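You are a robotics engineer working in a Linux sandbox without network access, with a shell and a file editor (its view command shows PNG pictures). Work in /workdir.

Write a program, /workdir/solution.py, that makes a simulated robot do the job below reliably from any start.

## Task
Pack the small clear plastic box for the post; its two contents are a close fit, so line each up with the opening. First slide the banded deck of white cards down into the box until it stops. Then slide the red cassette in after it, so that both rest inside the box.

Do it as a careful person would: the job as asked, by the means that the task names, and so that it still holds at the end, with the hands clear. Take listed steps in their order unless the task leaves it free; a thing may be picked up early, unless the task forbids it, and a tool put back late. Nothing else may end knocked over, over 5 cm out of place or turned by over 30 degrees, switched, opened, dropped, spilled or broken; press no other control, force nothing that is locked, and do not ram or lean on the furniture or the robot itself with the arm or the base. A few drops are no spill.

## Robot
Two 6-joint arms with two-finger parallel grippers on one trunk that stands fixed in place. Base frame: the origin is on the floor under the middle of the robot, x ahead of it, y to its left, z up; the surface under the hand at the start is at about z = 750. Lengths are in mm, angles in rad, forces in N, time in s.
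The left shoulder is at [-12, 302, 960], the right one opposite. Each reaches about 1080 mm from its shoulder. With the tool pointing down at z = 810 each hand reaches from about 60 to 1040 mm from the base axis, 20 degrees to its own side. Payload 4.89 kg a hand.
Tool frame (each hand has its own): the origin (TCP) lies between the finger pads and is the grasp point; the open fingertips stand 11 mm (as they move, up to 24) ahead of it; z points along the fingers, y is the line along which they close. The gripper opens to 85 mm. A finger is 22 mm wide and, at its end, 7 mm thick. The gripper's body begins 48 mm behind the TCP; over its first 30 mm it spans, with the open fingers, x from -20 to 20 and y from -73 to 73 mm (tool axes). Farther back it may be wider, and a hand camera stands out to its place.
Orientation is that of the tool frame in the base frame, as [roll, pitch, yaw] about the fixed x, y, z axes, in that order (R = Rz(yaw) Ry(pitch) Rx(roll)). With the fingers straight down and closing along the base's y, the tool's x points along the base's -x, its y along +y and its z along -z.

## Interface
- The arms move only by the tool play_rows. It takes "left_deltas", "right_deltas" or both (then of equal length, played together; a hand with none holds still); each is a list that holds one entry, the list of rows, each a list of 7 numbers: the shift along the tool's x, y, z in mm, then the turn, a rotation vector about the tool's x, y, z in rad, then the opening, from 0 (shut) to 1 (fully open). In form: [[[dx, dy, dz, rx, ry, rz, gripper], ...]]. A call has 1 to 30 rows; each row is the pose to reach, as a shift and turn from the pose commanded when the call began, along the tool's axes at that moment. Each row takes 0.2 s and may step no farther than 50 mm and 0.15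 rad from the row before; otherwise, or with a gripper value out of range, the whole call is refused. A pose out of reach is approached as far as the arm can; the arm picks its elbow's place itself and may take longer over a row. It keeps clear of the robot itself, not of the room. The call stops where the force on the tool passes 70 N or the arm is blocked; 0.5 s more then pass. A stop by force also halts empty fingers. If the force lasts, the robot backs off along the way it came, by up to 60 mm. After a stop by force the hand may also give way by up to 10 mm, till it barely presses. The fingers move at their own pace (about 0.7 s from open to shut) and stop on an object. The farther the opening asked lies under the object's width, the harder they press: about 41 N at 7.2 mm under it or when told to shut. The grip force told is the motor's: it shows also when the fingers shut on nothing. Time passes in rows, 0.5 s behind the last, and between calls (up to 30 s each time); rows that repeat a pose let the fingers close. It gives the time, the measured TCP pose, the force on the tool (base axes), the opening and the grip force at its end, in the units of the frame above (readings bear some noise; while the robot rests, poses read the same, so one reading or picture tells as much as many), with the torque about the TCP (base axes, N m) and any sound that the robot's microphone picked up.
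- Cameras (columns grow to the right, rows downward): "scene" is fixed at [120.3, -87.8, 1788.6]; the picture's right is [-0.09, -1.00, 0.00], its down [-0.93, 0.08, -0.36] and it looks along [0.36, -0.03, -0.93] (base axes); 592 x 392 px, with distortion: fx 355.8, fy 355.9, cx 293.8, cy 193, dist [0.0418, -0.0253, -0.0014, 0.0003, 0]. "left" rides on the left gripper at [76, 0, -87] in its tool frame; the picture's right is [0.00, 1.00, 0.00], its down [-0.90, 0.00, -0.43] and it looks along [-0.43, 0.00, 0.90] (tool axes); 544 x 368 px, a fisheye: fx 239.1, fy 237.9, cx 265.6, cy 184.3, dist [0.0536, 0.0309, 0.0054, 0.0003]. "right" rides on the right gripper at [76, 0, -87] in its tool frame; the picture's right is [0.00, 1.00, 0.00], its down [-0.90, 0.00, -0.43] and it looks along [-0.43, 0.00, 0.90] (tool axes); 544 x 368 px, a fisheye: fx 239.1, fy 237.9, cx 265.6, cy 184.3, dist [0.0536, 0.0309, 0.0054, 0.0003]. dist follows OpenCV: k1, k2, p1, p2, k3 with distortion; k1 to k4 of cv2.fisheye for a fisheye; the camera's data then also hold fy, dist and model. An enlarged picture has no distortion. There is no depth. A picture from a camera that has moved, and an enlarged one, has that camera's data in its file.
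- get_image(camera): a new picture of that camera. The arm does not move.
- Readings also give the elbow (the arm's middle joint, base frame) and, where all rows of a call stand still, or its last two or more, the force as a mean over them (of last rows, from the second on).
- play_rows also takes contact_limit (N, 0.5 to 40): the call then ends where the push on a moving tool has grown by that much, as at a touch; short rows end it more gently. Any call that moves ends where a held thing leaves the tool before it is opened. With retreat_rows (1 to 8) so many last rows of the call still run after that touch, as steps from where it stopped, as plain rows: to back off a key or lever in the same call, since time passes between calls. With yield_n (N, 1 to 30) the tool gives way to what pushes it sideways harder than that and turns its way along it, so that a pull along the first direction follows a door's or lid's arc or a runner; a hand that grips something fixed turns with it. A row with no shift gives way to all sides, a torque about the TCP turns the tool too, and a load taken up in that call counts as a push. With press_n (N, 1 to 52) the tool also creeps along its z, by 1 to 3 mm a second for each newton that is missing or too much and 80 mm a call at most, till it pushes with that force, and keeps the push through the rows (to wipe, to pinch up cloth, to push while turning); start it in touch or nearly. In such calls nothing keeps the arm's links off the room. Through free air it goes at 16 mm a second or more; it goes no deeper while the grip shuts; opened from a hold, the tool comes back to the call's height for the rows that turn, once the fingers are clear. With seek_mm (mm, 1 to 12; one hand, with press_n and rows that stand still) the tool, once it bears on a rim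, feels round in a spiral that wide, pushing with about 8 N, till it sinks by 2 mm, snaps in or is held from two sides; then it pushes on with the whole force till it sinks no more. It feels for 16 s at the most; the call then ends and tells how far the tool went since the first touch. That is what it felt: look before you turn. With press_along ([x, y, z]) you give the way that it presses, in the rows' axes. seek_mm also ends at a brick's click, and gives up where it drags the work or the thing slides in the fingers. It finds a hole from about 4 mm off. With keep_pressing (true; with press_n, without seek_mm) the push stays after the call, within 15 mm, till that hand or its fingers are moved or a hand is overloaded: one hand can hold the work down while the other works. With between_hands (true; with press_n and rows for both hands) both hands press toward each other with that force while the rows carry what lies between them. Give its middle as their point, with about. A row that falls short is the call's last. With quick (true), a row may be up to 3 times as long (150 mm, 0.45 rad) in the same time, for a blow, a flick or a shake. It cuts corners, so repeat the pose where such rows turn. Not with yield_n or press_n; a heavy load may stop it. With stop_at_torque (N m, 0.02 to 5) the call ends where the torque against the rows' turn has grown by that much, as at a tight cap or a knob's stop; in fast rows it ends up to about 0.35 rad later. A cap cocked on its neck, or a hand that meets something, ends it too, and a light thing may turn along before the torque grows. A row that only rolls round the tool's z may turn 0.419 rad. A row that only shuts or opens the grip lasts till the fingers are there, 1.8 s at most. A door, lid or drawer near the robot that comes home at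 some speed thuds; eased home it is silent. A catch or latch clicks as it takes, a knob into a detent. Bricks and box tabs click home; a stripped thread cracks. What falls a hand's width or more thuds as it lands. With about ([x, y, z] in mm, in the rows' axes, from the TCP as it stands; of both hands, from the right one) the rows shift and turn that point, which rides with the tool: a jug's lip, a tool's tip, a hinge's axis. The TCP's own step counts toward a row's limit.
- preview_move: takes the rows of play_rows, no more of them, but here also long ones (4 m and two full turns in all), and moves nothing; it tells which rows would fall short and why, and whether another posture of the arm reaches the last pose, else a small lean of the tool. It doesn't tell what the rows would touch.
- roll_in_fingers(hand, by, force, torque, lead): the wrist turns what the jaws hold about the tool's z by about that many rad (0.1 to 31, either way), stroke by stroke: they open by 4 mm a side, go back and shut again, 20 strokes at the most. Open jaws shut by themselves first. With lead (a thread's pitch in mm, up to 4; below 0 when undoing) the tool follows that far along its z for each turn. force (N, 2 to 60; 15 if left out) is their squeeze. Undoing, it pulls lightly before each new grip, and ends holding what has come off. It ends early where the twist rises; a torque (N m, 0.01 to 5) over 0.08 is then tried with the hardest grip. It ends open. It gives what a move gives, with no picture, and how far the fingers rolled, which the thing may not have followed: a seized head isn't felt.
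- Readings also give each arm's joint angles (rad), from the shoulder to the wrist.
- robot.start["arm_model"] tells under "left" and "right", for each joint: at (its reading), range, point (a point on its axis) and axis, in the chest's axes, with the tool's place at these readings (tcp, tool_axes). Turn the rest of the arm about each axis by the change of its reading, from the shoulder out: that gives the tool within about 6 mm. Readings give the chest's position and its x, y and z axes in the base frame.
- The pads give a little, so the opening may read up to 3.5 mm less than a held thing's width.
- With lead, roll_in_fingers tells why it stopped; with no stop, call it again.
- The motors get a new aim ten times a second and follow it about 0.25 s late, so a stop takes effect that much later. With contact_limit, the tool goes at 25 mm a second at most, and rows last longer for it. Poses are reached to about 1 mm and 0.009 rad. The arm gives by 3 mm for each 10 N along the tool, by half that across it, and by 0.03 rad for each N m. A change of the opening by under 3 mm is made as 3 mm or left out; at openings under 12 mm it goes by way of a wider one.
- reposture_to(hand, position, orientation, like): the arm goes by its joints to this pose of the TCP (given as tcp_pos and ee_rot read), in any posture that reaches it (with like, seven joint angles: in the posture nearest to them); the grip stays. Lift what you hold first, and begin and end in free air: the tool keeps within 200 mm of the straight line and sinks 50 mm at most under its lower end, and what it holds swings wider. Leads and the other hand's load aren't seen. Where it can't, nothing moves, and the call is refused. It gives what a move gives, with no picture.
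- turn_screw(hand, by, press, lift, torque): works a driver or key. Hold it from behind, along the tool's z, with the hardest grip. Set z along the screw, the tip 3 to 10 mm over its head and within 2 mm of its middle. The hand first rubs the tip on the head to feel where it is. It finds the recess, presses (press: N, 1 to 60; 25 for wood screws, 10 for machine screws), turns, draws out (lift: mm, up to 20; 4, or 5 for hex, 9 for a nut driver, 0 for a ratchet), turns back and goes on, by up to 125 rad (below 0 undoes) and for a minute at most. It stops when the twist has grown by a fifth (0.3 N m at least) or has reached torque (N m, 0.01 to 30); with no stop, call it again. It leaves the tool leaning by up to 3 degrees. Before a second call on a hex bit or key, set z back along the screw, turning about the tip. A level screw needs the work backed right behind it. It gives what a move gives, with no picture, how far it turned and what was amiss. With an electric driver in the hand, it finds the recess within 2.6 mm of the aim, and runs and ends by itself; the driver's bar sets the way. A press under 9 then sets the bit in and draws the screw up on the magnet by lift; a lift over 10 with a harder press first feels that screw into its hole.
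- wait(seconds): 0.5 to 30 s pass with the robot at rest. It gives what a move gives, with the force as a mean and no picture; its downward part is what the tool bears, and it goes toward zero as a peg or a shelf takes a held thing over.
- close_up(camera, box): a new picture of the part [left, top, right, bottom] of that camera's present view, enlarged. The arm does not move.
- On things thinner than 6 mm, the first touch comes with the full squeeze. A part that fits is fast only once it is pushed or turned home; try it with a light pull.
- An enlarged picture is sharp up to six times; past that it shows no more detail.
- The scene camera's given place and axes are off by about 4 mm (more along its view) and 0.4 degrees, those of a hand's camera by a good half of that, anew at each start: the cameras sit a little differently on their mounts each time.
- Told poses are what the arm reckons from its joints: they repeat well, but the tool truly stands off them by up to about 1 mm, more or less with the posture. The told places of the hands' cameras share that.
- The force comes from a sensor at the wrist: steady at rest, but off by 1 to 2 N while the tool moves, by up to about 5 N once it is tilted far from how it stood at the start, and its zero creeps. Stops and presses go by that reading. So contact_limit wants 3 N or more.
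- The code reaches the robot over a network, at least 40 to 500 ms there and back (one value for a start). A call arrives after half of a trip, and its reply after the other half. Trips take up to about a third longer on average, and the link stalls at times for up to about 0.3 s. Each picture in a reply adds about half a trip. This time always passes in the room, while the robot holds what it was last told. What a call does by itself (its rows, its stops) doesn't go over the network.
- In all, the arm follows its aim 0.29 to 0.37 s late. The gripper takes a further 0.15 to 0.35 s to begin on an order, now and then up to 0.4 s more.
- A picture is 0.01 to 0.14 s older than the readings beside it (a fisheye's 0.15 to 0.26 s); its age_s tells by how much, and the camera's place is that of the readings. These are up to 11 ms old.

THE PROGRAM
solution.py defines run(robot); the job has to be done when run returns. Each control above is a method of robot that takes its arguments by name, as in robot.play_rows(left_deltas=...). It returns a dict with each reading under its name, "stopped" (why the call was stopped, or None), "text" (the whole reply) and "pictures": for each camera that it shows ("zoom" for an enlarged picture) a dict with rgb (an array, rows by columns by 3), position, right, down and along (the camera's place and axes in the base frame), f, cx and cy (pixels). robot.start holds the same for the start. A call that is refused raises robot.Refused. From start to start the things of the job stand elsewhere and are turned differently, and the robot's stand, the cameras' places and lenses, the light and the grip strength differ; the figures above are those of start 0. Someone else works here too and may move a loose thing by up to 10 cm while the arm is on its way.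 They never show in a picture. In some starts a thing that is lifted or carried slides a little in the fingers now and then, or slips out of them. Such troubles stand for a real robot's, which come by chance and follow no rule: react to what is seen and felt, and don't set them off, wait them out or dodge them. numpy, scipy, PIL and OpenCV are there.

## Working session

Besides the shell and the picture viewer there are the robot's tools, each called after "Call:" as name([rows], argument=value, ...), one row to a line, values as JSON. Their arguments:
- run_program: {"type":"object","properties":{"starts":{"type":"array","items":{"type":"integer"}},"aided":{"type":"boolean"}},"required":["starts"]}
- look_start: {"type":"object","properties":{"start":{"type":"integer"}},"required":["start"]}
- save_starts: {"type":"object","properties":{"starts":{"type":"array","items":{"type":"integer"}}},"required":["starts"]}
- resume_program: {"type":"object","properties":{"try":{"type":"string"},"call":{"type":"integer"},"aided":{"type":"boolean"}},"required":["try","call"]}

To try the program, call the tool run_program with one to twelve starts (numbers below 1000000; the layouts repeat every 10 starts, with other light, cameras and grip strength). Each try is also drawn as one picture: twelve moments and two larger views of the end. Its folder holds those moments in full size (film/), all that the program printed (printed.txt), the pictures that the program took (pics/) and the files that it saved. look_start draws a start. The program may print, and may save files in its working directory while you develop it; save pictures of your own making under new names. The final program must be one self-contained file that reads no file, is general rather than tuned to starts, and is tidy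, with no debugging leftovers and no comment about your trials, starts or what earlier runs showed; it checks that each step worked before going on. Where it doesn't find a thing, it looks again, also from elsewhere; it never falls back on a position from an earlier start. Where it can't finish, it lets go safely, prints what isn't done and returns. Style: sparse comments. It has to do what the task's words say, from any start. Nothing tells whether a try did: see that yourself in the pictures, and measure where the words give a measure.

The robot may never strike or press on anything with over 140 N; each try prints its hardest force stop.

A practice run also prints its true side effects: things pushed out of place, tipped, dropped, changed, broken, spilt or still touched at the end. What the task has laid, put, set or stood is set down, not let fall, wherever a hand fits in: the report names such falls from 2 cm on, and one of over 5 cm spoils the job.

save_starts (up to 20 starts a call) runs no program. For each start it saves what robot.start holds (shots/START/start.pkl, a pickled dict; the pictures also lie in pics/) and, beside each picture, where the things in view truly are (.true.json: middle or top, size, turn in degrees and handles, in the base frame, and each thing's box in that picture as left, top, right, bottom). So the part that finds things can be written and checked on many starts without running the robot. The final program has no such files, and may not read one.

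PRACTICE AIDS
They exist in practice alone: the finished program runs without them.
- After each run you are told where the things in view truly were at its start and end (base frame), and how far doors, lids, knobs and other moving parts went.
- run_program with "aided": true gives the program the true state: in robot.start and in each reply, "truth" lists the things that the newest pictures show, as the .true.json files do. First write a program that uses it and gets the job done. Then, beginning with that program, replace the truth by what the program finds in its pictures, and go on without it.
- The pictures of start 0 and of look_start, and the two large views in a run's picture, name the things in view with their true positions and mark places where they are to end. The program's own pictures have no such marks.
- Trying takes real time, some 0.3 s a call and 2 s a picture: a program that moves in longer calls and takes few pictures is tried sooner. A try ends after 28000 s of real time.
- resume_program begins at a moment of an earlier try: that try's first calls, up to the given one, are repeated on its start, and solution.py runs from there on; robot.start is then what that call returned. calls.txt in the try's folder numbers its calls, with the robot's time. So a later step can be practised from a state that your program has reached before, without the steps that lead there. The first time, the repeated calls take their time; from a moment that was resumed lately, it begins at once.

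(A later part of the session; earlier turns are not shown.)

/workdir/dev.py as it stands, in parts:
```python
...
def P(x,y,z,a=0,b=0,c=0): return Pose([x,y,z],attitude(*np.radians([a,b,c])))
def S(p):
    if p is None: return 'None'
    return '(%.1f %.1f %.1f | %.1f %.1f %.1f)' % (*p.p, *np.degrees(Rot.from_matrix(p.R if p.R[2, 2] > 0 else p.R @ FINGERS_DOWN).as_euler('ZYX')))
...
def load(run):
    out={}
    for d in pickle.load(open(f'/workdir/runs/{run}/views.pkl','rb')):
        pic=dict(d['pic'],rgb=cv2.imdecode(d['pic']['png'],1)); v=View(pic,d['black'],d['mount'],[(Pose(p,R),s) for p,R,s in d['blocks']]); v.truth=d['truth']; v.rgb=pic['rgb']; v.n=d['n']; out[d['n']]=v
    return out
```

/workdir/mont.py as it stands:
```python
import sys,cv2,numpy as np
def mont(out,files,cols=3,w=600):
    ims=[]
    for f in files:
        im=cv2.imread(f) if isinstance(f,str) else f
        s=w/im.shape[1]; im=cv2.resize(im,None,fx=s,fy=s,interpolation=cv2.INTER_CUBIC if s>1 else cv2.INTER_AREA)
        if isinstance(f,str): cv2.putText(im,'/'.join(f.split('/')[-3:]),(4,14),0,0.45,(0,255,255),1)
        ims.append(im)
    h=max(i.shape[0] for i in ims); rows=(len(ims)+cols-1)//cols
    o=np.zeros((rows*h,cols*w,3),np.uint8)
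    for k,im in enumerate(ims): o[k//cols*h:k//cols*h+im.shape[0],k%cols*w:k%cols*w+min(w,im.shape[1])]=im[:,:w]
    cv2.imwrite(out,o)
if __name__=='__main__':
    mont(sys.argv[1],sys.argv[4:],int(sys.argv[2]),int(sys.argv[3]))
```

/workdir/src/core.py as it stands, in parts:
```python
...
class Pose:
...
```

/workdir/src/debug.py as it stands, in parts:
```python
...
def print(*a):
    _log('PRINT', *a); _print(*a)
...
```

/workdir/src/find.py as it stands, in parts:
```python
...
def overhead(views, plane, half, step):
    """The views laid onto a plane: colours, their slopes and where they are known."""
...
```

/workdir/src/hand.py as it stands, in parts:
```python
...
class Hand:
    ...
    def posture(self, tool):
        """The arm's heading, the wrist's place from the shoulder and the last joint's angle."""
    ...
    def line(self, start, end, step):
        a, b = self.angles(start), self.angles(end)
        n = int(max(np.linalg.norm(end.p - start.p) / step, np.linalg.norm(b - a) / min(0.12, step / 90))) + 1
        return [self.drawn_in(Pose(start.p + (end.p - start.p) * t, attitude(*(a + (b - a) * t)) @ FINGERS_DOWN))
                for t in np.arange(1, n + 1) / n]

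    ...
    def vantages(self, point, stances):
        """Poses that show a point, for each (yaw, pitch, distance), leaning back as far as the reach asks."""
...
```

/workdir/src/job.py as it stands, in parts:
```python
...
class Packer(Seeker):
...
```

Call:
run_program(starts=[45,42,50,44], aided=true)

```text
start 45: the program ran to its end; ended at 355 s after 179 calls; force stops 0; side effects: none; picture: runs/011_start45/film.png
truly, at the start (base frame, mm): banded card deck middle [783.0, 128.0, 755.0], turned 2.0 degrees; clear card box top [1062.0, -358.0, 784.0], turned -110.0 degrees; cassette middle [619.0, -390.0, 755.0], turned -66.0 degrees; third octave f key middle [923.0, 133.0, 799.0], turned to -0.0 degrees (shut 0.0, open 3.0); third octave e key middle [924.0, 153.0, 799.0], turned to -0.0 degrees (shut 0.0, open 3.0); third octave g key middle [925.0, 108.0, 799.0], turned to -0.0 degrees (shut 0.0, open 3.0); third octave d key middle [924.0, 179.0, 799.0], turned to -0.0 degrees (shut 0.0, open 3.0); third octave c key middle [923.0, 205.0, 799.0], turned to -0.0 degrees (shut 0.0, open 3.0); third octave a key middle [925.0, 82.0, 799.0], turned to -0.0 degrees (shut 0.0, open 3.0); second octave b key middle [921.0, 224.0, 799.0], turned to -0.0 degrees (shut 0.0, open 3.0); third octave b key middle [924.0, 57.0, 799.0], turned to -0.0 degrees (shut 0.0, open 3.0); second octave a key middle [922.0, 250.0, 799.0], turned to -0.0 degrees (shut 0.0, open 3.0); fourth octave c key middle [926.0, 37.0, 799.0], turned to -0.0 degrees (shut 0.0, open 3.0); second octave g key middle [921.0, 276.0, 799.0], turned to -0.0 degrees (shut 0.0, open 3.0); third octave d sharp key middle [956.0, 165.0, 804.0], turned to -0.0 degrees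 (shut 0.0, open 3.0); third octave f sharp key middle [957.0, 123.0, 804.0], turned to -0.0 degrees (shut 0.0, open 3.0)
truly, at the end (base frame, mm): banded card deck middle [783.0, 128.0, 755.0], turned 2.0 degrees; clear card box top [1062.0, -358.0, 784.0], turned -110.0 degrees; cassette middle [619.0, -390.0, 755.0], turned -66.0 degrees; clear card box middle [1062.0, -358.0, 801.0], turned -110.0 degrees; laptop lid middle [1130.0, -347.0, 779.0], turned to -0.0 degrees (shut 0.0, open 110.0); mug middle [895.0, -380.0, 803.0], turned 110.0 degrees; laptop middle [1130.0, -347.0, 773.0], turned -84.0 degrees; booklet middle [1150.0, -541.0, 873.0], turned -89.0 degrees; booklet middle [1150.0, -541.0, 864.0], turned -90.0 degrees; booklet middle [1154.0, -541.0, 869.0], turned -92.0 degrees; booklet middle [1160.0, -541.0, 878.0], turned -91.0 degrees; notebook cover middle [1131.0, -280.0, 769.0], turned to -0.0 degrees (shut 0.0, open 178.0); set list sheet middle [1174.0, -537.0, 885.0], its own corners [[1066.0, -490.0, 884.0], [1072.0, -595.0, 885.0], [1282.0, -584.0, 884.0], [1276.0, -479.0, 885.0]], 100% lying open; booklet middle [1172.0, -541.0, 882.0], turned -88.0 degrees; coaster middle [895.0, -380.0, 753.0], turned -90.0 degrees; spiral notebook middle [1134.0, -279.0, 759.0], turned -80.0 degrees
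truly, parts that move: third octave f key turns from 0 (shut) to 3 (open) degrees: -0 at the start, -0 to -0 on the way, -0 at the end; third octave e key turns from 0 (shut) to 3 (open) degrees: -0 at the start, -0 to -0 on the way, -0 at the end; third octave g key turns from 0 (shut) to 3 (open) degrees: -0 at the start, -0 to -0 on the way, -0 at the end; third octave d key turns from 0 (shut) to 3 (open) degrees: -0 at the start, -0 to -0 on the way, -0 at the end; third octave c key turns from 0 (shut) to 3 (open) degrees: -0 at the start, -0 to -0 on the way, -0 at the end; third octave a key turns from 0 (shut) to 3 (open) degrees: -0 at the start, -0 to -0 on the way, -0 at the end; second octave b key turns from 0 (shut) to 3 (open) degrees: -0 at the start, -0 to -0 on the way, -0 at the end; third octave b key turns from 0 (shut) to 3 (open) degrees: -0 at the start, -0 to -0 on the way, -0 at the end
stopped in row 3 (right hand): the arm was blocked (forearm on something outside); the commanded pose is now the measured one
stopped in row 3 (right hand): the arm was blocked; the commanded pose is now the measured one
stopped in row 3 (right hand): the arm was blocked; the commanded pose is now the measured one
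stopped in row 3 (right hand): the arm was blocked; the commanded pose is now the measured one
stopped in row 3 (right hand): the arm was blocked (forearm on something outside); the commanded pose is now the measured one
stopped in row 3 (right hand): the arm was blocked; the commanded pose is now the measured one
stopped in row 3 (right hand): the arm was blocked; the commanded pose is now the measured one
stopped in row 3 (right hand): the arm was blocked; the commanded pose is now the measured one
stopped in row 3 (right hand): the arm was blocked (forearm on something outside); the commanded pose is now the measured one
stopped in row 3 (right hand): the arm was blocked; the commanded pose is now the measured one
stopped in row 3 (right hand): the arm was blocked; the commanded pose is now the measured one
stopped in row 3 (right hand): the arm was blocked; the commanded pose is now the measured one
stopped in row 3 (right hand): the arm was blocked; the commanded pose is now the measured one
stopped in row 3 (right hand): the arm was blocked (forearm on something outside); the commanded pose is now the measured one
stopped in row 3 (right hand): the arm was blocked; the commanded pose is now the measured one
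not done: the deck is not in the box
not done: the cassette is not in the box

start 42: the program ran to its end; ended at 186 s after 82 calls; force stops 0; side effects: none; picture: runs/011_start42/film.png
truly, at the start (base frame, mm): banded card deck middle [434.0, 69.0, 755.0], turned -168.0 degrees; clear card box top [812.0, -408.0, 784.0], turned -110.0 degrees; cassette middle [338.0, -109.0, 755.0], turned 108.0 degrees; mug middle [645.0, -430.0, 803.0], turned 110.0 degrees; coaster middle [645.0, -430.0, 753.0], turned -90.0 degrees; third octave b key middle [674.0, 7.0, 799.0], turned to -0.0 degrees (shut 0.0, open 3.0); third octave a key middle [675.0, 32.0, 799.0], turned to -0.0 degrees (shut 0.0, open 3.0); fourth octave c key middle [676.0, -13.0, 799.0], turned to -0.0 degrees (shut 0.0, open 3.0); third octave g key middle [675.0, 58.0, 799.0], turned to -0.0 degrees (shut 0.0, open 3.0); third octave f key middle [673.0, 83.0, 799.0], turned to -0.0 degrees (shut 0.0, open 3.0); fourth octave d key middle [678.0, -39.0, 799.0], turned to -0.0 degrees (shut 0.0, open 3.0); third octave e key middle [674.0, 103.0, 799.0], turned to -0.0 degrees (shut 0.0, open 3.0); fourth octave e key middle [677.0, -65.0, 799.0], turned to -0.0 degrees (shut 0.0, open 3.0); fourth octave f key middle [676.0, -85.0, 799.0], turned to -0.0 degrees (shut 0.0, open 3.0); third octave a sharp key middle [708.0, 18.0, 804.0], turned to -0.0 degrees (shut 0.0, open 3.0); third octave g sharp key middle [707.0, 46.0, 804.0], turned to -0.0 degrees (shut 0.0, open 3.0)
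truly, at the end (base frame, mm): banded card deck middle [812.0, -403.0, 791.0], turned 71.0 degrees; clear card box top [811.0, -407.0, 784.0], turned -109.0 degrees; cassette middle [810.0, -409.0, 801.0], turned 71.0 degrees; mug middle [645.0, -430.0, 803.0], turned 110.0 degrees; first octave f key middle [666.0, 419.0, 799.0], turned to -0.0 degrees (shut 0.0, open 3.0); first octave g key middle [668.0, 393.0, 799.0], turned to -0.0 degrees (shut 0.0, open 3.0); first octave e key middle [667.0, 438.0, 799.0], turned to -0.0 degrees (shut 0.0, open 3.0); first octave a key middle [668.0, 367.0, 799.0], turned to -0.0 degrees (shut 0.0, open 3.0); volume slider middle [655.0, 523.0, 813.0], slid to 22.0 (shut 0.0, open 44.0); first octave b key middle [667.0, 342.0, 799.0], turned to -0.0 degrees (shut 0.0, open 3.0); first octave d key middle [667.0, 464.0, 799.0], turned to -0.0 degrees (shut 0.0, open 3.0); second octave c key middle [669.0, 323.0, 799.0], turned to -0.0 degrees (shut 0.0, open 3.0); first octave c key middle [665.0, 490.0, 799.0], turned to -0.0 degrees (shut 0.0, open 3.0); second octave d key middle [671.0, 297.0, 799.0], turned to -0.0 degrees (shut 0.0, open 3.0); first octave f sharp key middle [700.0, 409.0, 804.0], turned to -0.0 degrees (shut 0.0, open 3.0); first octave g sharp key middle [700.0, 381.0, 804.0], turned to -0.0 degrees (shut 0.0, open 3.0)
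truly, parts that move: third octave b key turns from 0 (shut) to 3 (open) degrees: -0 at the start, -0 to -0 on the way, -0 at the end; third octave a key turns from 0 (shut) to 3 (open) degrees: -0 at the start, -0 to -0 on the way, -0 at the end; fourth octave c key turns from 0 (shut) to 3 (open) degrees: -0 at the start, -0 to -0 on the way, -0 at the end; third octave g key turns from 0 (shut) to 3 (open) degrees: -0 at the start, -0 to -0 on the way, -0 at the end; third octave f key turns from 0 (shut) to 3 (open) degrees: -0 at the start, -0 to -0 on the way, -0 at the end; fourth octave d key turns from 0 (shut) to 3 (open) degrees: -0 at the start, -0 to -0 on the way, -0 at the end; third octave e key turns from 0 (shut) to 3 (open) degrees: -0 at the start, -0 to -0 on the way, -0 at the end; fourth octave e key turns from 0 (shut) to 3 (open) degrees: -0 at the start, -0 to -0 on the way, -0 at the end
the deck is not where it was
the deck is in the box
the cassette is in the box

start 50: the program ran to its end; ended at 354 s after 160 calls; force stops 0; side effects: none; picture: runs/011_start50/film.png
truly, at the start (base frame, mm): banded card deck middle [343.0, 55.0, 755.0], turned -24.0 degrees; clear card box top [762.0, -358.0, 784.0], turned -110.0 degrees; cassette middle [430.0, -417.0, 755.0], turned 29.0 degrees; fourth octave e key middle [627.0, -15.0, 799.0], turned to -0.0 degrees (shut 0.0, open 3.0); fourth octave d key middle [628.0, 11.0, 799.0], turned to -0.0 degrees (shut 0.0, open 3.0); fourth octave f key middle [626.0, -35.0, 799.0], turned to -0.0 degrees (shut 0.0, open 3.0); fourth octave c key middle [626.0, 37.0, 799.0], turned to -0.0 degrees (shut 0.0, open 3.0); third octave b key middle [624.0, 56.0,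 799.0], turned to -0.0 degrees (shut 0.0, open 3.0); fourth octave g key middle [628.0, -60.0, 799.0], turned to -0.0 degrees (shut 0.0, open 3.0); third octave a key middle [625.0, 82.0, 799.0], turned to -0.0 degrees (shut 0.0, open 3.0); fourth octave a key middle [629.0, -86.0, 799.0], turned to -0.0 degrees (shut 0.0, open 3.0); fourth octave d sharp key middle [659.0, -3.0, 804.0], turned to -0.0 degrees (shut 0.0, open 3.0); fourth octave c sharp key middle [659.0, 26.0, 804.0], turned to -0.0 degrees (shut 0.0, open 3.0); fourth octave f sharp key middle [660.0, -45.0, 804.0], turned to -0.0 degrees (shut 0.0, open 3.0); third octave g key middle [625.0, 108.0, 799.0], turned to -0.0 degrees (shut 0.0, open 3.0); third octave a sharp key middle [658.0, 68.0, 804.0], turned to -0.0 degrees (shut 0.0, open 3.0)
truly, at the end (base frame, mm): banded card deck middle [762.0, -354.0, 791.0], turned -110.0 degrees; clear card box top [761.0, -357.0, 784.0], turned -109.0 degrees; cassette middle [761.0, -359.0, 801.0], turned 71.0 degrees; mug middle [595.0, -380.0, 803.0], turned 110.0 degrees; first octave b key middle [617.0, 392.0, 799.0], turned to -0.0 degrees (shut 0.0, open 3.0); first octave a key middle [618.0, 417.0, 799.0], turned to -0.0 degrees (shut 0.0, open 3.0); second octave c key middle [619.0, 373.0, 799.0], turned to -0.0 degrees (shut 0.0, open 3.0); first octave g key middle [618.0, 443.0, 799.0], turned to -0.0 degrees (shut 0.0, open 3.0); first octave f key middle [616.0, 469.0, 799.0], turned to -0.0 degrees (shut 0.0, open 3.0); second octave d key middle [621.0, 346.0, 799.0], turned to -0.0 degrees (shut 0.0, open 3.0); first octave e key middle [617.0, 488.0, 799.0], turned to -0.0 degrees (shut 0.0, open 3.0); second octave e key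 middle [620.0, 320.0, 799.0], turned to -0.0 degrees (shut 0.0, open 3.0); second octave f key middle [619.0, 301.0, 799.0], turned to -0.0 degrees (shut 0.0, open 3.0); first octave a sharp key middle [651.0, 403.0, 804.0], turned to -0.0 degrees (shut 0.0, open 3.0); first octave g sharp key middle [650.0, 431.0, 804.0], turned to -0.0 degrees (shut 0.0, open 3.0); first octave d key middle [617.0, 514.0, 799.0], turned to -0.0 degrees (shut 0.0, open 3.0)
truly, parts that move: fourth octave e key turns from 0 (shut) to 3 (open) degrees: -0 at the start, -0 to -0 on the way, -0 at the end; fourth octave d key turns from 0 (shut) to 3 (open) degrees: -0 at the start, -0 to -0 on the way, -0 at the end; fourth octave f key turns from 0 (shut) to 3 (open) degrees: -0 at the start, -0 to -0 on the way, -0 at the end; fourth octave c key turns from 0 (shut) to 3 (open) degrees: -0 at the start, -0 to -0 on the way, -0 at the end; third octave b key turns from 0 (shut) to 3 (open) degrees: -0 at the start, -0 to -0 on the way, -0 at the end; fourth octave g key turns from 0 (shut) to 3 (open) degrees: -0 at the start, -0 to -0 on the way, -0 at the end; third octave a key turns from 0 (shut) to 3 (open) degrees: -0 at the start, -0 to -0 on the way, -0 at the end; fourth octave a key turns from 0 (shut) to 3 (open) degrees: -0 at the start, -0 to -0 on the way, -0 at the end
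stopped in row 10 (right hand): the arm was blocked; the commanded pose is now the measured one
stopped in row 11 (right hand): the arm was blocked; the commanded pose is now the measured one
stopped in row 12 (right hand): the arm was blocked (hand on something outside); the commanded pose is now the measured one
stopped in row 12 (right hand): the arm was blocked; the commanded pose is now the measured one
stopped in row 12 (right hand): the arm was blocked (hand on something outside); the commanded pose is now the measured one
the deck is in the box
the cassette is in the box

start 44: the program ran to its end; ended at 298 s after 147 calls; force stops 0; side effects: none; picture: runs/011_start44/film.png
truly, at the start (base frame, mm): banded card deck middle [467.0, -94.0, 755.0], turned 167.0 degrees; clear card box top [762.0, -358.0, 784.0], turned -110.0 degrees; cassette middle [344.0, -490.0, 755.0], turned -93.0 degrees; fourth octave g key middle [628.0, -60.0, 799.0], turned to -0.0 degrees (shut 0.0, open 3.0); fourth octave a key middle [629.0, -86.0, 799.0], turned to -0.0 degrees (shut 0.0, open 3.0); fourth octave f key middle [626.0, -35.0, 799.0], turned to -0.0 degrees (shut 0.0, open 3.0); fourth octave b key middle [628.0, -111.0, 799.0], turned to -0.0 degrees (shut 0.0, open 3.0); fourth octave e key middle [627.0, -15.0, 799.0], turned to -0.0 degrees (shut 0.0, open 3.0); fourth octave d key middle [628.0, 11.0, 799.0], turned to -0.0 degrees (shut 0.0, open 3.0); fifth octave c key middle [637.0, -133.0, 799.0], turned to -0.0 degrees (shut 0.0, open 3.0); fourth octave c key middle [626.0, 37.0, 799.0], turned to -0.0 degrees (shut 0.0, open 3.0); mug middle [595.0, -380.0, 803.0], turned 110.0 degrees; fourth octave g sharp key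 middle [661.0, -72.0, 804.0], turned to -0.0 degrees (shut 0.0, open 3.0); third octave b key middle [624.0, 57.0, 799.0], turned to -0.0 degrees (shut 0.0, open 3.0); fourth octave f sharp key middle [660.0, -45.0, 804.0], turned to -0.0 degrees (shut 0.0, open 3.0); fourth octave a sharp key middle [662.0, -100.0, 804.0], turned to -0.0 degrees (shut 0.0, open 3.0)
truly, at the end (base frame, mm): banded card deck middle [762.0, -353.0, 791.0], turned -110.0 degrees; clear card box top [761.0, -357.0, 784.0], turned -110.0 degrees; cassette middle [760.0, -359.0, 801.0], turned 70.0 degrees; mug middle [595.0, -380.0, 803.0], turned 110.0 degrees; first octave b key middle [617.0, 392.0, 799.0], turned to -0.0 degrees (shut 0.0, open 3.0); first octave a key middle [618.0, 417.0, 799.0], turned to -0.0 degrees (shut 0.0, open 3.0); second octave c key middle [619.0, 373.0, 799.0], turned to -0.0 degrees (shut 0.0, open 3.0); first octave g key middle [618.0, 443.0, 799.0], turned to -0.0 degrees (shut 0.0, open 3.0); first octave f key middle [616.0, 469.0, 799.0], turned to -0.0 degrees (shut 0.0, open 3.0); second octave d key middle [621.0, 347.0, 799.0], turned to -0.0 degrees (shut 0.0, open 3.0); second octave e key middle [620.0, 320.0, 799.0], turned to -0.0 degrees (shut 0.0, open 3.0); first octave e key middle [617.0, 488.0, 799.0], turned to -0.0 degrees (shut 0.0, open 3.0); second octave f key middle [619.0, 301.0, 799.0], turned to -0.0 degrees (shut 0.0, open 3.0); first octave a sharp key middle [651.0, 404.0, 804.0], turned to -0.0 degrees (shut 0.0, open 3.0); first octave g sharp key middle [650.0, 431.0, 804.0], turned to -0.0 degrees (shut 0.0, open 3.0); first octave d key middle [617.0, 514.0, 799.0], turned to -0.0 degrees (shut 0.0, open 3.0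)
truly, parts that move: fourth octave g key turns from 0 (shut) to 3 (open) degrees: -0 at the start, -0 to -0 on the way, -0 at the end; fourth octave a key turns from 0 (shut) to 3 (open) degrees: -0 at the start, -0 to -0 on the way, -0 at the end; fourth octave f key turns from 0 (shut) to 3 (open) degrees: -0 at the start, -0 to -0 on the way, -0 at the end; fourth octave b key turns from 0 (shut) to 3 (open) degrees: -0 at the start, -0 to -0 on the way, -0 at the end; fourth octave e key turns from 0 (shut) to 3 (open) degrees: -0 at the start, -0 to -0 on the way, -0 at the end; fourth octave d key turns from 0 (shut) to 3 (open) degrees: -0 at the start, -0 to -0 on the way, -0 at the end; fifth octave c key turns from 0 (shut) to 3 (open) degrees: -0 at the start, -0 to -0 on the way, -0 at the end; fourth octave c key turns from 0 (shut) to 3 (open) degrees: -0 at the start, -0 to -0 on the way, -0 at the end
stopped in row 12 (right hand): the arm was blocked (hand on something outside); the commanded pose is now the measured one
stopped in row 12 (right hand): the arm was blocked; the commanded pose is now the measured one
stopped in row 12 (right hand): the arm was blocked; the commanded pose is now the measured one
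stopped in row 3 (right hand): the arm was blocked; the commanded pose is now the measured one
stopped in row 12 (right hand): the arm was blocked; the commanded pose is now the measured one
stopped in row 3 (right hand): the arm was blocked; the commanded pose is now the measured one
the deck is in the box
the cassette is in the box
```

```bash
cd /workdir && head -30 runs/011_start45/log.txt | cut -c1-230; echo; cut -c1-230 runs/011_start42/log.txt | grep -v spot; echo;  grep -E "STOP|survey|text" runs/011_start50/log.txt runs/011_start44/log.txt | cut -c1-230
```

```text
[7 t=7]   spot box #3,4,5,6 1 780 0.52(1056.5 -357.4 798.9 | 70.0 0.0 0.0) 0.52(1056.4 -357.2 799.3 | 70.0 0.0 0.0)
[8 t=7]   spot box #8 1 110 0.68(1054.5 -354.1 806.4 | 69.8 0.0 0.0) 0.63(1056.2 -352.7 803.3 | 69.9 0.0 0.0)
[8 t=7]   spot deck #3,4,5,6 1 780 0.92(777.2 133.3 753.3 | 1.7 0.0 0.0) 0.39(864.1 123.3 756.3 | -178.4 0.0 0.0)
[9 t=7]   spot deck #9 1 110 0.94(776.9 132.8 756.3 | 1.7 0.0 0.0) 0.94(776.9 132.8 756.3 | 1.7 0.0 0.0)
[9 t=7]   spot cassette #3,4,5,6 1 780 0.76(610.8 -387.1 754.8 | -66.0 0.0 0.0) 0.46(611.1 -386.5 755.8 | 114.0 0.0 0.0)
[10 t=7]   spot cassette #10 1 110 0.74(610.5 -386.6 756.2 | -66.1 0.0 0.0) 0.74(610.4 -386.7 756.0 | -66.1 0.0 0.0)
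[14 t=35]   spot box #12,14 1 150 0.55(1061.1 -357.7 799.1 | 70.3 0.0 0.0) 0.54(1061.3 -357.8 798.9 | 70.3 0.0 0.0)
[14 t=35]   spot box #12,14 9 150 0.55(1059.2 -359.9 800.8 | 70.1 0.0 0.0) 0.55(1061.2 -357.8 798.9 | 70.3 0.0 0.0)
[14 t=35]   spot box #12,14 0 150 
[14 t=35] locate right box (1059.2 -359.9 800.8 | 70.1 0.0 0.0) sup 0.55 TRUE [1062.0, -358.0, 784.0] -110.0 
[23 t=57]   text the right forearm leant on something, up to 41 N
[25 t=58]   STOP stopped in row 3 (right hand): the arm was blocked (forearm on something outside) [1027.3, -379.3, 923.5] [0.2, -0.3, 1.6] 85.0
[25 t=58]   text the right forearm leant on something, up to 68 N
[25 t=58] PRINT stopped in row 3 (right hand): the arm was blocked (forearm on something outside); the commanded pose is now the measured one
[26 t=59]   STOP stopped in row 3 (right hand): the arm was blocked [1028.3, -379.3, 953.6] [0.0, -0.2, 1.8] 85.0
[26 t=59]   text the right forearm leant on something, up to 20 N
[26 t=59] PRINT stopped in row 3 (right hand): the arm was blocked; the commanded pose is now the measured one
[27 t=61]   STOP stopped in row 3 (right hand): the arm was blocked [1028.9, -379.5, 976.0] [0.2, -0.4, 1.7] 85.0
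[27 t=61]   text the right forearm leant on something, up to 20 N
[27 t=61] PRINT stopped in row 3 (right hand): the arm was blocked; the commanded pose is now the measured one
[28 t=67]   text the right forearm leant on something, up to 7 N
[37 t=79]   spot box #35,37 1 150 0.57(1059.5 -359.9 801.0 | 70.1 0.0 0.0) 0.33(1069.7 -332.6 800.5 | 69.9 0.0 0.0)
[37 t=79]   spot box #35,37 9 150 0.57(1059.5 -359.9 801.0 | 70.1 0.0 0.0) 0.57(1059.5 -359.9 801.0 | 70.0 0.0 0.0)
[37 t=79]   spot box #35,37 0 150 
[37 t=79] locate right box (1059.5 -359.9 801.0 | 70.1 0.0 0.0) sup 0.57 TRUE [1062.0, -358.0, 784.0] -110.0 
[46 t=101]   text the right forearm leant on something, up to 41 N
[48 t=102]   STOP stopped in row 3 (right hand): the arm was blocked [1026.8, -379.8, 925.2] [0.1, -0.3, 1.6] 85.0
[48 t=102]   text the right forearm leant on something, up to 50 N
[48 t=102] PRINT stopped in row 3 (right hand): the arm was blocked; the commanded pose is now the measured one
[49 t=109]   text the right forearm leant on something, up to 22 N

[14 t=36] locate right box (813.9 -410.6 802.5 | 69.9 0.0 0.0) sup 0.52 TRUE [812.0, -408.0, 784.0] -110.0 
[28 t=61] survey (812.2 -408.2 801.5 | 70.0 0.0 0.0) TRUE [812.0, -408.0, 784.0] -110.0  mount [ 1.54 -1.79 -1.35] [ 0.24  0.15 -0.07]
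[32 t=72] locate right deck (434.5 68.7 755.2 | -168.6 0.0 0.0) sup 0.84 TRUE [434.0, 69.0, 755.0] -168.0 0
[35 t=82] PRINT the deck is not where it was
[39 t=90] locate right deck (392.1 113.7 755.8 | -168.2 0.0 0.0) sup 0.70 TRUE [391.0, 115.0, 755.0] -168.0 0
[43 t=101] feel False (430.6 123.0 772.3 | -168.2 0.0 0.5) goal (430.4 122.5 772.0 | -168.3 0.0 0.0) [-0.1, 0.1, 0.4] wrist [ 452.  -41. 1015.]
[46 t=104] hold #46 sup 0.80 grip (-40.2 0.5 16.4 | -0.0 -0.5 0.2) item (390.9 115.2 765.3 | -168.3 0.5 0.3) low 759.2 TRUE [391.0, 115.0, 765.0] -168.0 0
[46 t=104] via [391. 115. 765.] [ 560. -280.  750.] [ 816. -397.  874.]
[49 t=112] hold #49 sup 0.82 grip (-41.5 0.5 16.9 | -0.0 -0.4 0.3) item (816.6 -395.8 873.8 | 70.1 8.3 -0.1) low 861.2 TRUE [816.0, -396.0, 874.0] 70.0 8
[49 t=112] track #49 (812.1 -408.0 801.5 | 70.1 0.0 0.0) sup 0.75 TRUE [812.0, -408.0, 784.0] -110.0 
[52 t=123]   STOP stopped in row 5 (right hand): touch [803.4, -429.4, 846.5] [-0.4, -0.6, 1.8] 58.1
[52 t=123] feel True (803.4 -429.4 846.5 | 70.3 27.3 0.5) goal (803.2 -429.6 845.6 | 70.1 27.1 0.3) [-0.4, -0.6, 1.8] wrist [ 737. -454. 1077.]
[53 t=123] hold #53 sup 0.81 grip (-40.5 1.3 15.5 | -0.3 -1.0 0.2) item (814.0 -403.1 813.6 | 70.6 28.3 0.5) low 784.9 TRUE [813.0, -403.0, 813.0] 70.0 27
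[59 t=133] locate right deck (813.0 -404.9 790.4 | 70.3 0.0 0.0) sup 0.72 TRUE [813.0, -404.0, 791.0] 70.0 0
[59 t=133] track #57,59 (812.3 -407.9 801.5 | 70.2 0.0 0.0) sup 0.59 TRUE [812.0, -408.0, 784.0] -110.0 
[59 t=133] inside True (3.1 0.4 -11.1 | 0.1 0.0 0.0) dz 0.4
[63 t=143] locate right cassette (338.8 -109.6 753.0 | 107.6 0.0 0.0) sup 0.66 TRUE [338.0, -109.0, 755.0] 108.0 0
[67 t=151] feel False (350.5 -145.7 769.4 | 107.9 0.1 -0.0) goal (349.7 -145.7 769.9 | 107.8 0.0 0.0) [0.1, -0.1, 0.9] wrist [ 313. -308. 1011.]
[70 t=155] hold #70 sup 0.67 grip (-40.4 0.8 15.7 | -0.5 0.3 0.1) item (338.1 -106.8 764.2 | 108.3 -0.2 -0.1) low 759.2 TRUE [338.0, -108.0, 765.0] 108.0 0
[70 t=155] via [ 338. -107.  764.] [ 400. -220.  750.] [ 816. -397.  871.]
[72 t=161] hold #72 sup 0.72 grip (-40.3 0.5 15.1 | -0.5 0.3 0.2) item (817.4 -396.9 869.6 | 70.4 5.6 0.2) low 859.9 TRUE [816.0, -398.0, 870.0] 70.0 6
[72 t=161] track #72 (812.0 -407.7 801.6 | 70.3 0.0 0.0) sup 0.71 TRUE [812.0, -408.0, 784.0] -110.0 
[74 t=169] feel False (801.1 -435.0 844.8 | 70.1 20.0 -0.1) goal (801.0 -435.3 844.1 | 69.7 20.3 0.0) [0.2, -0.1, 2.2] wrist [ 717. -481. 1081.]
[75 t=169] hold #75 sup 0.70 grip (-40.7 0.8 15.3 | -0.5 0.1 0.5) item (812.9 -404.2 816.6 | 70.6 19.9 -0.4) low 794.8 TRUE [812.0, -406.0, 818.0] 71.0 20
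[81 t=179] locate right cassette (811.0 -409.0 799.8 | 70.9 0.0 0.0) sup 0.63 TRUE [810.0, -409.0, 801.0] 71.0 0
[81 t=179] track #79,81 (811.2 -407.0 801.3 | 71.0 0.0 0.0) sup 0.50 TRUE [811.0, -407.0, 784.0] -109.0 
[81 t=179] inside True (-1.9 -0.4 -1.6 | -0.1 0.0 0.0) dz -0.3
[82 t=186] PRINT the deck is in the box
[82 t=186] PRINT the cassette is in the box
[82 t=186] END real 188 cpu 30

runs/011_start50/log.txt:[21 t=54]   STOP stopped in row 10 (right hand): the arm was blocked [800.6, -380.3, 915.9] [-0.4, 0.2, 0.9] 85.2
runs/011_start50/log.txt:[21 t=54]   text the right wrist leant on something, up to 19 N
runs/011_start50/log.txt:[38 t=88]   STOP stopped in row 11 (right hand): the arm was blocked [813.7, -376.3, 915.9] [-0.2, 0.1, 0.6] 85.2
runs/011_start50/log.txt:[38 t=88]   text the right wrist leant on something, up to 46 N
runs/011_start50/log.txt:[55 t=123]   STOP stopped in row 12 (right hand): the arm was blocked (hand on something outside) [811.7, -384.8, 921.8] [0.2, 0.0, 0.5] 85.2
runs/011_start50/log.txt:[55 t=123]   text the right wrist leant on something, up to 94 N
runs/011_start50/log.txt:[72 t=158]   STOP stopped in row 12 (right hand): the arm was blocked [808.8, -379.0, 916.1] [-0.1, -0.2, 1.3] 85.2
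runs/011_start50/log.txt:[72 t=158]   text the right wrist leant on something, up to 39 N
runs/011_start50/log.txt:[89 t=194]   STOP stopped in row 12 (right hand): the arm was blocked (hand on something outside) [813.3, -384.5, 917.8] [0.0, 0.0, 1.5] 85.2
runs/011_start50/log.txt:[89 t=194]   text the right wrist leant on something, up to 79 N
runs/011_start50/log.txt:[106 t=229]   text the right wrist leant on something, up to 18 N
runs/011_start50/log.txt:[108 t=232]   text the right wrist leant on something, up to 28 N
runs/011_start50/log.txt:[113 t=239] survey (762.0 -357.7 802.0 | 69.9 0.0 0.0) TRUE [762.0, -358.0, 784.0] -110.0  mount [-1.29  0.13  0.18] [-0.01 -0.18 -0.01]
runs/011_start50/log.txt:[152 t=337]   STOP stopped in row 29 (right hand): touch [752.1, -385.2, 846.9] [0.2, 0.2, 0.1] 63.5
runs/011_start44/log.txt:[21 t=49]   STOP stopped in row 12 (right hand): the arm was blocked (hand on something outside) [812.4, -383.4, 919.8] [1.2, -1.1, 0.3] 85.2
runs/011_start44/log.txt:[21 t=49]   text the right wrist leant on something, up to 84 N
runs/011_start44/log.txt:[38 t=82]   STOP stopped in row 12 (right hand): the arm was blocked [823.9, -379.8, 916.5] [-0.1, -1.2, 0.4] 85.2
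runs/011_start44/log.txt:[38 t=82]   text the right wrist leant on something, up to 36 N
runs/011_start44/log.txt:[39 t=87]   text the right wrist leant on something, up to 25 N
runs/011_start44/log.txt:[55 t=114]   STOP stopped in row 12 (right hand): the arm was blocked [825.2, -380.3, 916.0] [0.1, -1.0, 0.4] 85.2
runs/011_start44/log.txt:[55 t=114]   text the right wrist leant on something, up to 24 N
runs/011_start44/log.txt:[56 t=119]   text the right wrist leant on something, up to 6 N
runs/011_start44/log.txt:[72 t=146]   text the right wrist leant on something, up to 48 N
runs/011_start44/log.txt:[74 t=147]   STOP stopped in row 3 (right hand): the arm was blocked [825.9, -378.5, 925.1] [0.6, -0.7, 1.2] 85.2
runs/011_start44/log.txt:[74 t=147]   text the right wrist leant on something, up to 53 N
runs/011_start44/log.txt:[91 t=180]   text the right wrist leant on something, up to 25 N
runs/011_start44/log.txt:[93 t=184]   text the right wrist leant on something, up to 23 N
runs/011_start44/log.txt:[98 t=190] survey (761.5 -358.1 800.0 | 70.0 0.0 0.0) TRUE [762.0, -358.0, 784.0] -110.0  mount [-0.73 -0.94 -3.72] [ 0.37  0.01 -0.04]
runs/011_start44/log.txt:[114 t=230]   STOP stopped in row 5 (right hand): touch [754.5, -377.9, 846.4] [0.4, -0.4, 1.7] 58.1
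runs/011_start44/log.txt:[122 t=244]   STOP stopped in row 12 (right hand): the arm was blocked [472.8, -447.9, 914.4] [-0.1, 0.7, 0.4] 84.7
runs/011_start44/log.txt:[122 t=244]   text the right forearm leant on something, up to 38 N
runs/011_start44/log.txt:[123 t=245]   STOP stopped in row 3 (right hand): the arm was blocked [463.9, -450.4, 915.8] [0.2, 0.5, 0.2] 84.7
runs/011_start44/log.txt:[123 t=245]   text the right forearm leant on something, up to 25 N
runs/011_start44/log.txt:[124 t=247]   text the right forearm leant on something, up to 17 N
```

View /workdir/runs/011_start45/film.png

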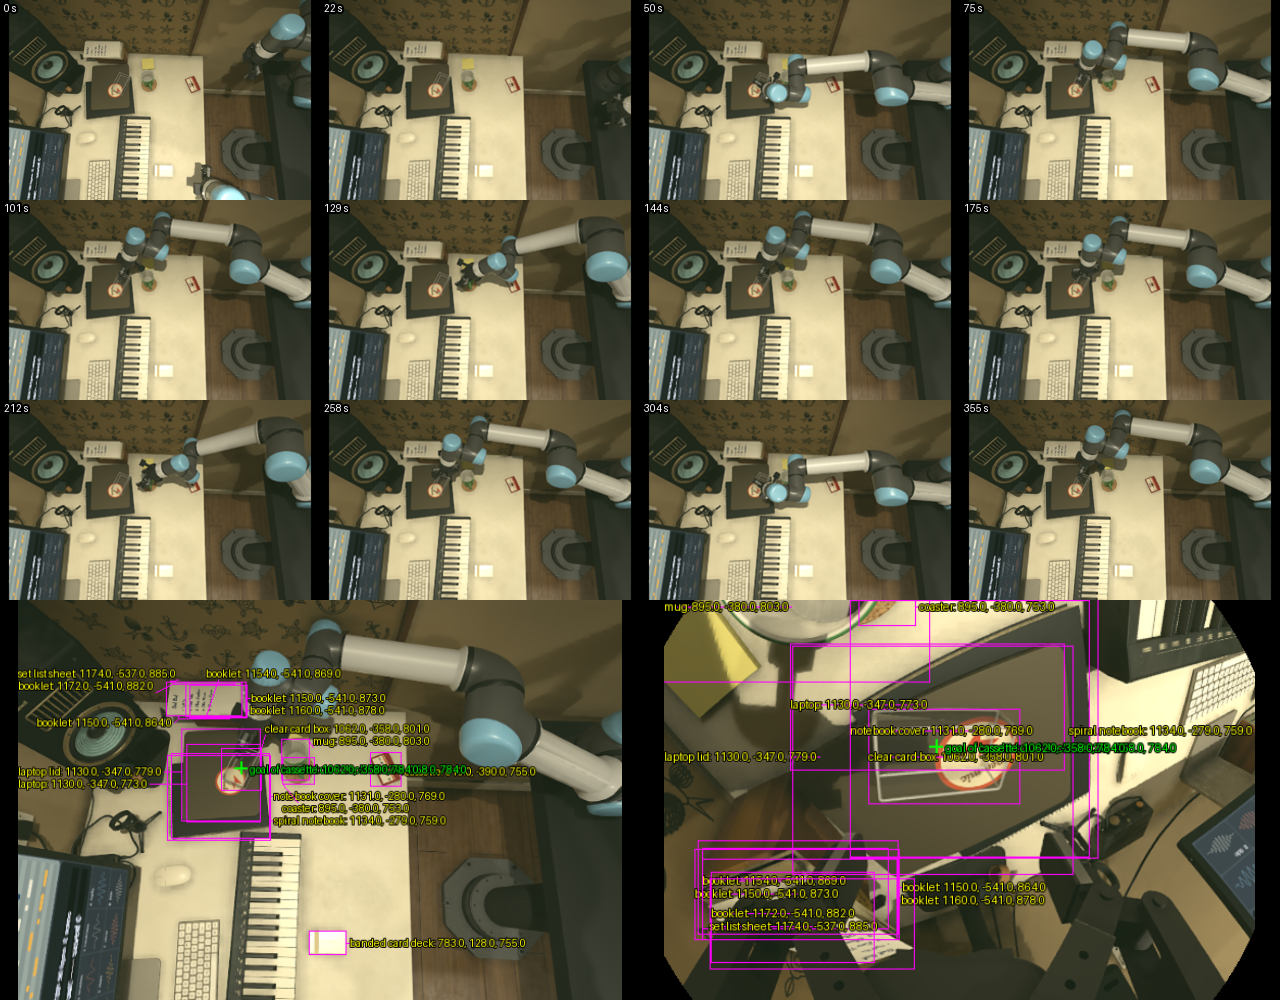

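```bash
cd /workdir && cat > t3.py <<'E'
from dev import *
class Rb: start=pickle.load(open('shots/0/start.pkl','rb'))
p=Packer(Rb); h=p.hand
for b in ((762,-358),(1059,-360)):
    pose=P(*b,801,70)
    stances = [(pose.yaw + k * np.pi / 4, *((0.45, 125), (-0.15, 110), (0.1, 170))[k % 3]) for k in range(8)]
    vs=h.vantages(pose.p,stances)[::-1]; last=None
    for v in vs:
        path=h.line(last,v,35) if last else [v]
        print(S(v),'wrist',(h.posture(v)[1]+h.base).round(),'flange',v(np.array([0,0,-242.])).round(),'min y on way',min((h.posture(q)[1]+h.base)[1] for q in path).round()); last=v
E
python3 t3.py; grep -E "^\[(11[5-9]|12[0-9]) " runs/011_start44/log.txt | cut -c1-200; python3 - <<'E'
import pickle,numpy as np
np.set_printoptions(precision=2,suppress=True)
s=pickle.load(open('/workdir/shots/0/start.pkl','rb')); m=s['arm_model']['right']
for k,v in m.items(): print(k,np.array(v))
E
python3 -c "
from mont import mont
import glob
mont('/tmp/a.png',sorted(glob.glob('/workdir/runs/011_start50/film/*'))[1:7],3,640)"
```

```text
(762.7 -359.5 912.0 | 115.0 -8.6 0.0) wrist [ 660. -510. 1160.] flange [ 778. -392. 1151.] min y on way -510.0
(785.2 -294.2 907.0 | 70.0 25.8 0.0) wrist [ 740. -340. 1146.] flange [ 821. -195. 1125.] min y on way -492.0
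(760.5 -358.7 912.0 | 25.0 -8.6 0.0) wrist [ 612. -494. 1139.] flange [ 728. -374. 1151.] min y on way -494.0
(825.8 -381.2 907.0 | -20.0 25.8 0.0) wrist [ 815. -536. 1168.] flange [ 925. -417. 1125.] min y on way -536.0
(775.5 -386.9 968.7 | -65.0 5.7 0.0) wrist [ 665. -524. 1215.] flange [ 786. -409. 1209.] min y on way -544.0
(762.5 -356.5 912.0 | -110.0 -8.6 0.0) wrist [ 668. -451. 1156.] flange [ 775. -323. 1151.] min y on way -514.0
(700.5 -386.7 907.0 | -155.0 25.8 0.0) wrist [ 479. -535. 1090.] flange [ 605. -431. 1125.] min y on way -535.0
(928.1 -355.2 910.4 | 151.5 41.6 -20.1) wrist [ 672. -482. 1009.] flange [ 756. -356. 1080.] min y on way -482.0
(1021.6 -363.7 905.5 | 116.6 -0.9 -18.6) wrist [ 841. -522. 1109.] flange [ 954. -401. 1135.] min y on way -522.0
(1017.7 -300.1 903.8 | 60.2 9.0 -31.6) wrist [ 844. -351. 1068.] flange [ 924. -209. 1107.] min y on way -507.0
(1035.6 -362.0 909.5 | 26.1 -19.2 -4.4) wrist [ 848. -503. 1105.] flange [ 956. -380. 1137.] min y on way -503.0
(1028.0 -388.9 919.5 | -18.5 -16.8 17.3) wrist [ 826. -552. 1108.] flange [ 942. -436. 1141.] min y on way -552.0
(1014.4 -392.4 962.5 | -64.4 -1.8 18.6) wrist [ 827. -537. 1163.] flange [ 942. -419. 1192.] min y on way -548.0
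(1021.5 -360.8 905.5 | -111.4 -0.3 18.3) wrist [ 849. -461. 1105.] flange [ 951. -332. 1135.] min y on way -526.0
(997.5 -388.7 907.0 | -155.0 25.8 0.0) wrist [ 787. -549. 1088.] flange [ 902. -433. 1125.] min y on way -549.0
[115 t=230] hold #115 sup 0.80 grip (-39.0 -0.8 15.8 | 0.4 -0.6 0.5) item (762.8 -353.2 813.4 | -110.2 -29.6 0.3) low 783.8 TRUE [764.0, -353.0, 814.0] -110.0 29
[121 t=240]   spot deck #119,121 1 150 0.77(762.4 -355.0 789.7 | -109.6 -0.9 -1.4) 0.74(762.2 -354.9 789.2 | -110.0 -0.9 2.8)
[121 t=240] locate right deck (762.3 -354.9 789.4 | -109.9 0.0 0.0) sup 0.76 TRUE [763.0, -355.0, 791.0] -110.0 0
[121 t=240] track #119,121 (761.3 -358.0 800.5 | 70.2 0.0 0.0) sup 0.62 TRUE [762.0, -358.0, 784.0] -110.0 
[121 t=240] inside True (3.3 0.1 -11.1 | 179.9 0.0 0.0) dz 0.4
[122 t=244]   STOP stopped in row 12 (right hand): the arm was blocked [472.8, -447.9, 914.4] [-0.1, 0.7, 0.4] 84.7
[122 t=244]   text the right forearm leant on something, up to 38 N
[122 t=244] PRINT stopped in row 12 (right hand): the arm was blocked; the commanded pose is now the measured one
[123 t=245]   STOP stopped in row 3 (right hand): the arm was blocked [463.9, -450.4, 915.8] [0.2, 0.5, 0.2] 84.7
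[123 t=245]   text the right forearm leant on something, up to 25 N
[123 t=245] PRINT stopped in row 3 (right hand): the arm was blocked; the commanded pose is now the measured one
[124 t=247]   text the right forearm leant on something, up to 17 N
[127 t=252]   spot cassette #125,127 1 150 0.78(343.6 -490.0 752.8 | -92.6 0.2 -2.2) 0.78(343.6 -490.0 752.8 | -92.6 0.1 -2.2)
[127 t=252] locate right cassette (343.7 -489.9 752.3 | -92.6 0.0 0.0) sup 0.77 TRUE [344.0, -490.0, 755.0] -93.0 0
at [-0.34 -0.42  0.    2.23  1.81  1.57 -0.34]
range [[-2.97  2.97]
 [-1.66  1.95]
 [ 0.    0.  ]
 [ 0.03  2.86]
 [-1.15  4.76]
 [-2.97  2.97]
 [-3.05  3.05]]
point [[  60.  -420.     0. ]
 [ 106.2 -290.     0. ]
 [ 106.2 -290.     0. ]
 [-100.7 -355.5  388.2]
 [ 257.9 -482.9  294.1]
 [ 300.4 -363.3  294.1]
 [ 394.8 -396.7  194.2]]
axis [[ 0.    0.    1.  ]
 [ 0.34  0.94  0.  ]
 [ 0.    0.    0.  ]
 [ 0.34  0.94  0.  ]
 [-0.34 -0.94  0.  ]
 [-0.94  0.34 -0.  ]
 [ 0.    0.   -1.  ]]
slides [False False False False False False False]
tcp [ 395.  -396.6   52.2]
tool_axes [[-1. -0. -0.]
 [-0.  1.  0.]
 [ 0.  0. -1.]]
```

View /tmp/a.png

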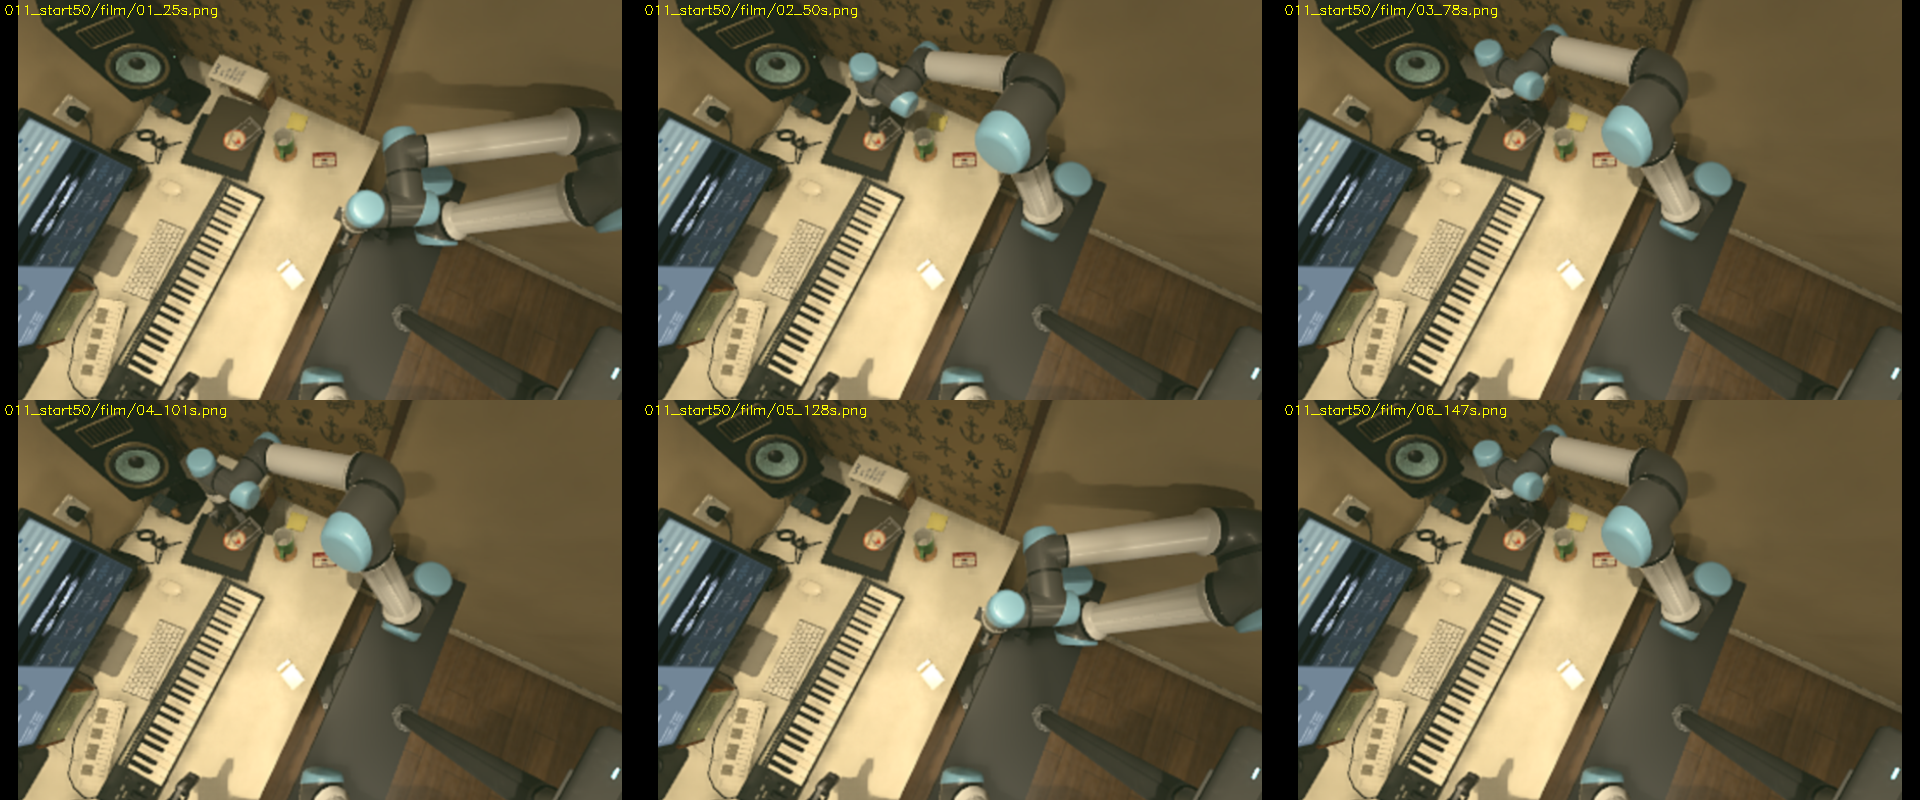

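```bash
cd /workdir && cat > t4.py <<'E'
from dev import *
ims=[]
for run in ('011_start44','011_start45'):
    V=load(run); first=[d for d in pickle.load(open(f'runs/{run}/views.pkl','rb'))]
    vs=[V[0]]+[V[k] for k in (3,4,5,6)]
    for v in vs: v.blocks=[]
    L=overhead(vs,Pose([600,0,750.]),800,2.)
    im=np.clip(np.maximum(np.exp(L[...,:3])-10,0)**0.6*9,0,255).astype(np.uint8)[...,::-1].copy()
    for x in range(-200,1401,200): cv2.line(im,((x+200)//2,0),((x+200)//2,800),(0,255,0),1); 
    for y in range(-800,801,200): cv2.line(im,(0,(y+800)//2),(800,(y+800)//2),(0,255,0),1)
    im=im[::-1].copy()
    for x in range(0,1401,200): cv2.putText(im,str(x),((x+200)//2+2,12),0,0.45,(0,255,255),1)
    for y in range(-600,801,200): cv2.putText(im,str(y),(2,(800-y)//2-2),0,0.45,(0,255,255),1)
    ims+= [im,cv2.imread(f'runs/{run}/deskmap.png')]
mont('/tmp/a.png',ims,2,801)
E
python3 t4.py
```

```text
(no output)
```

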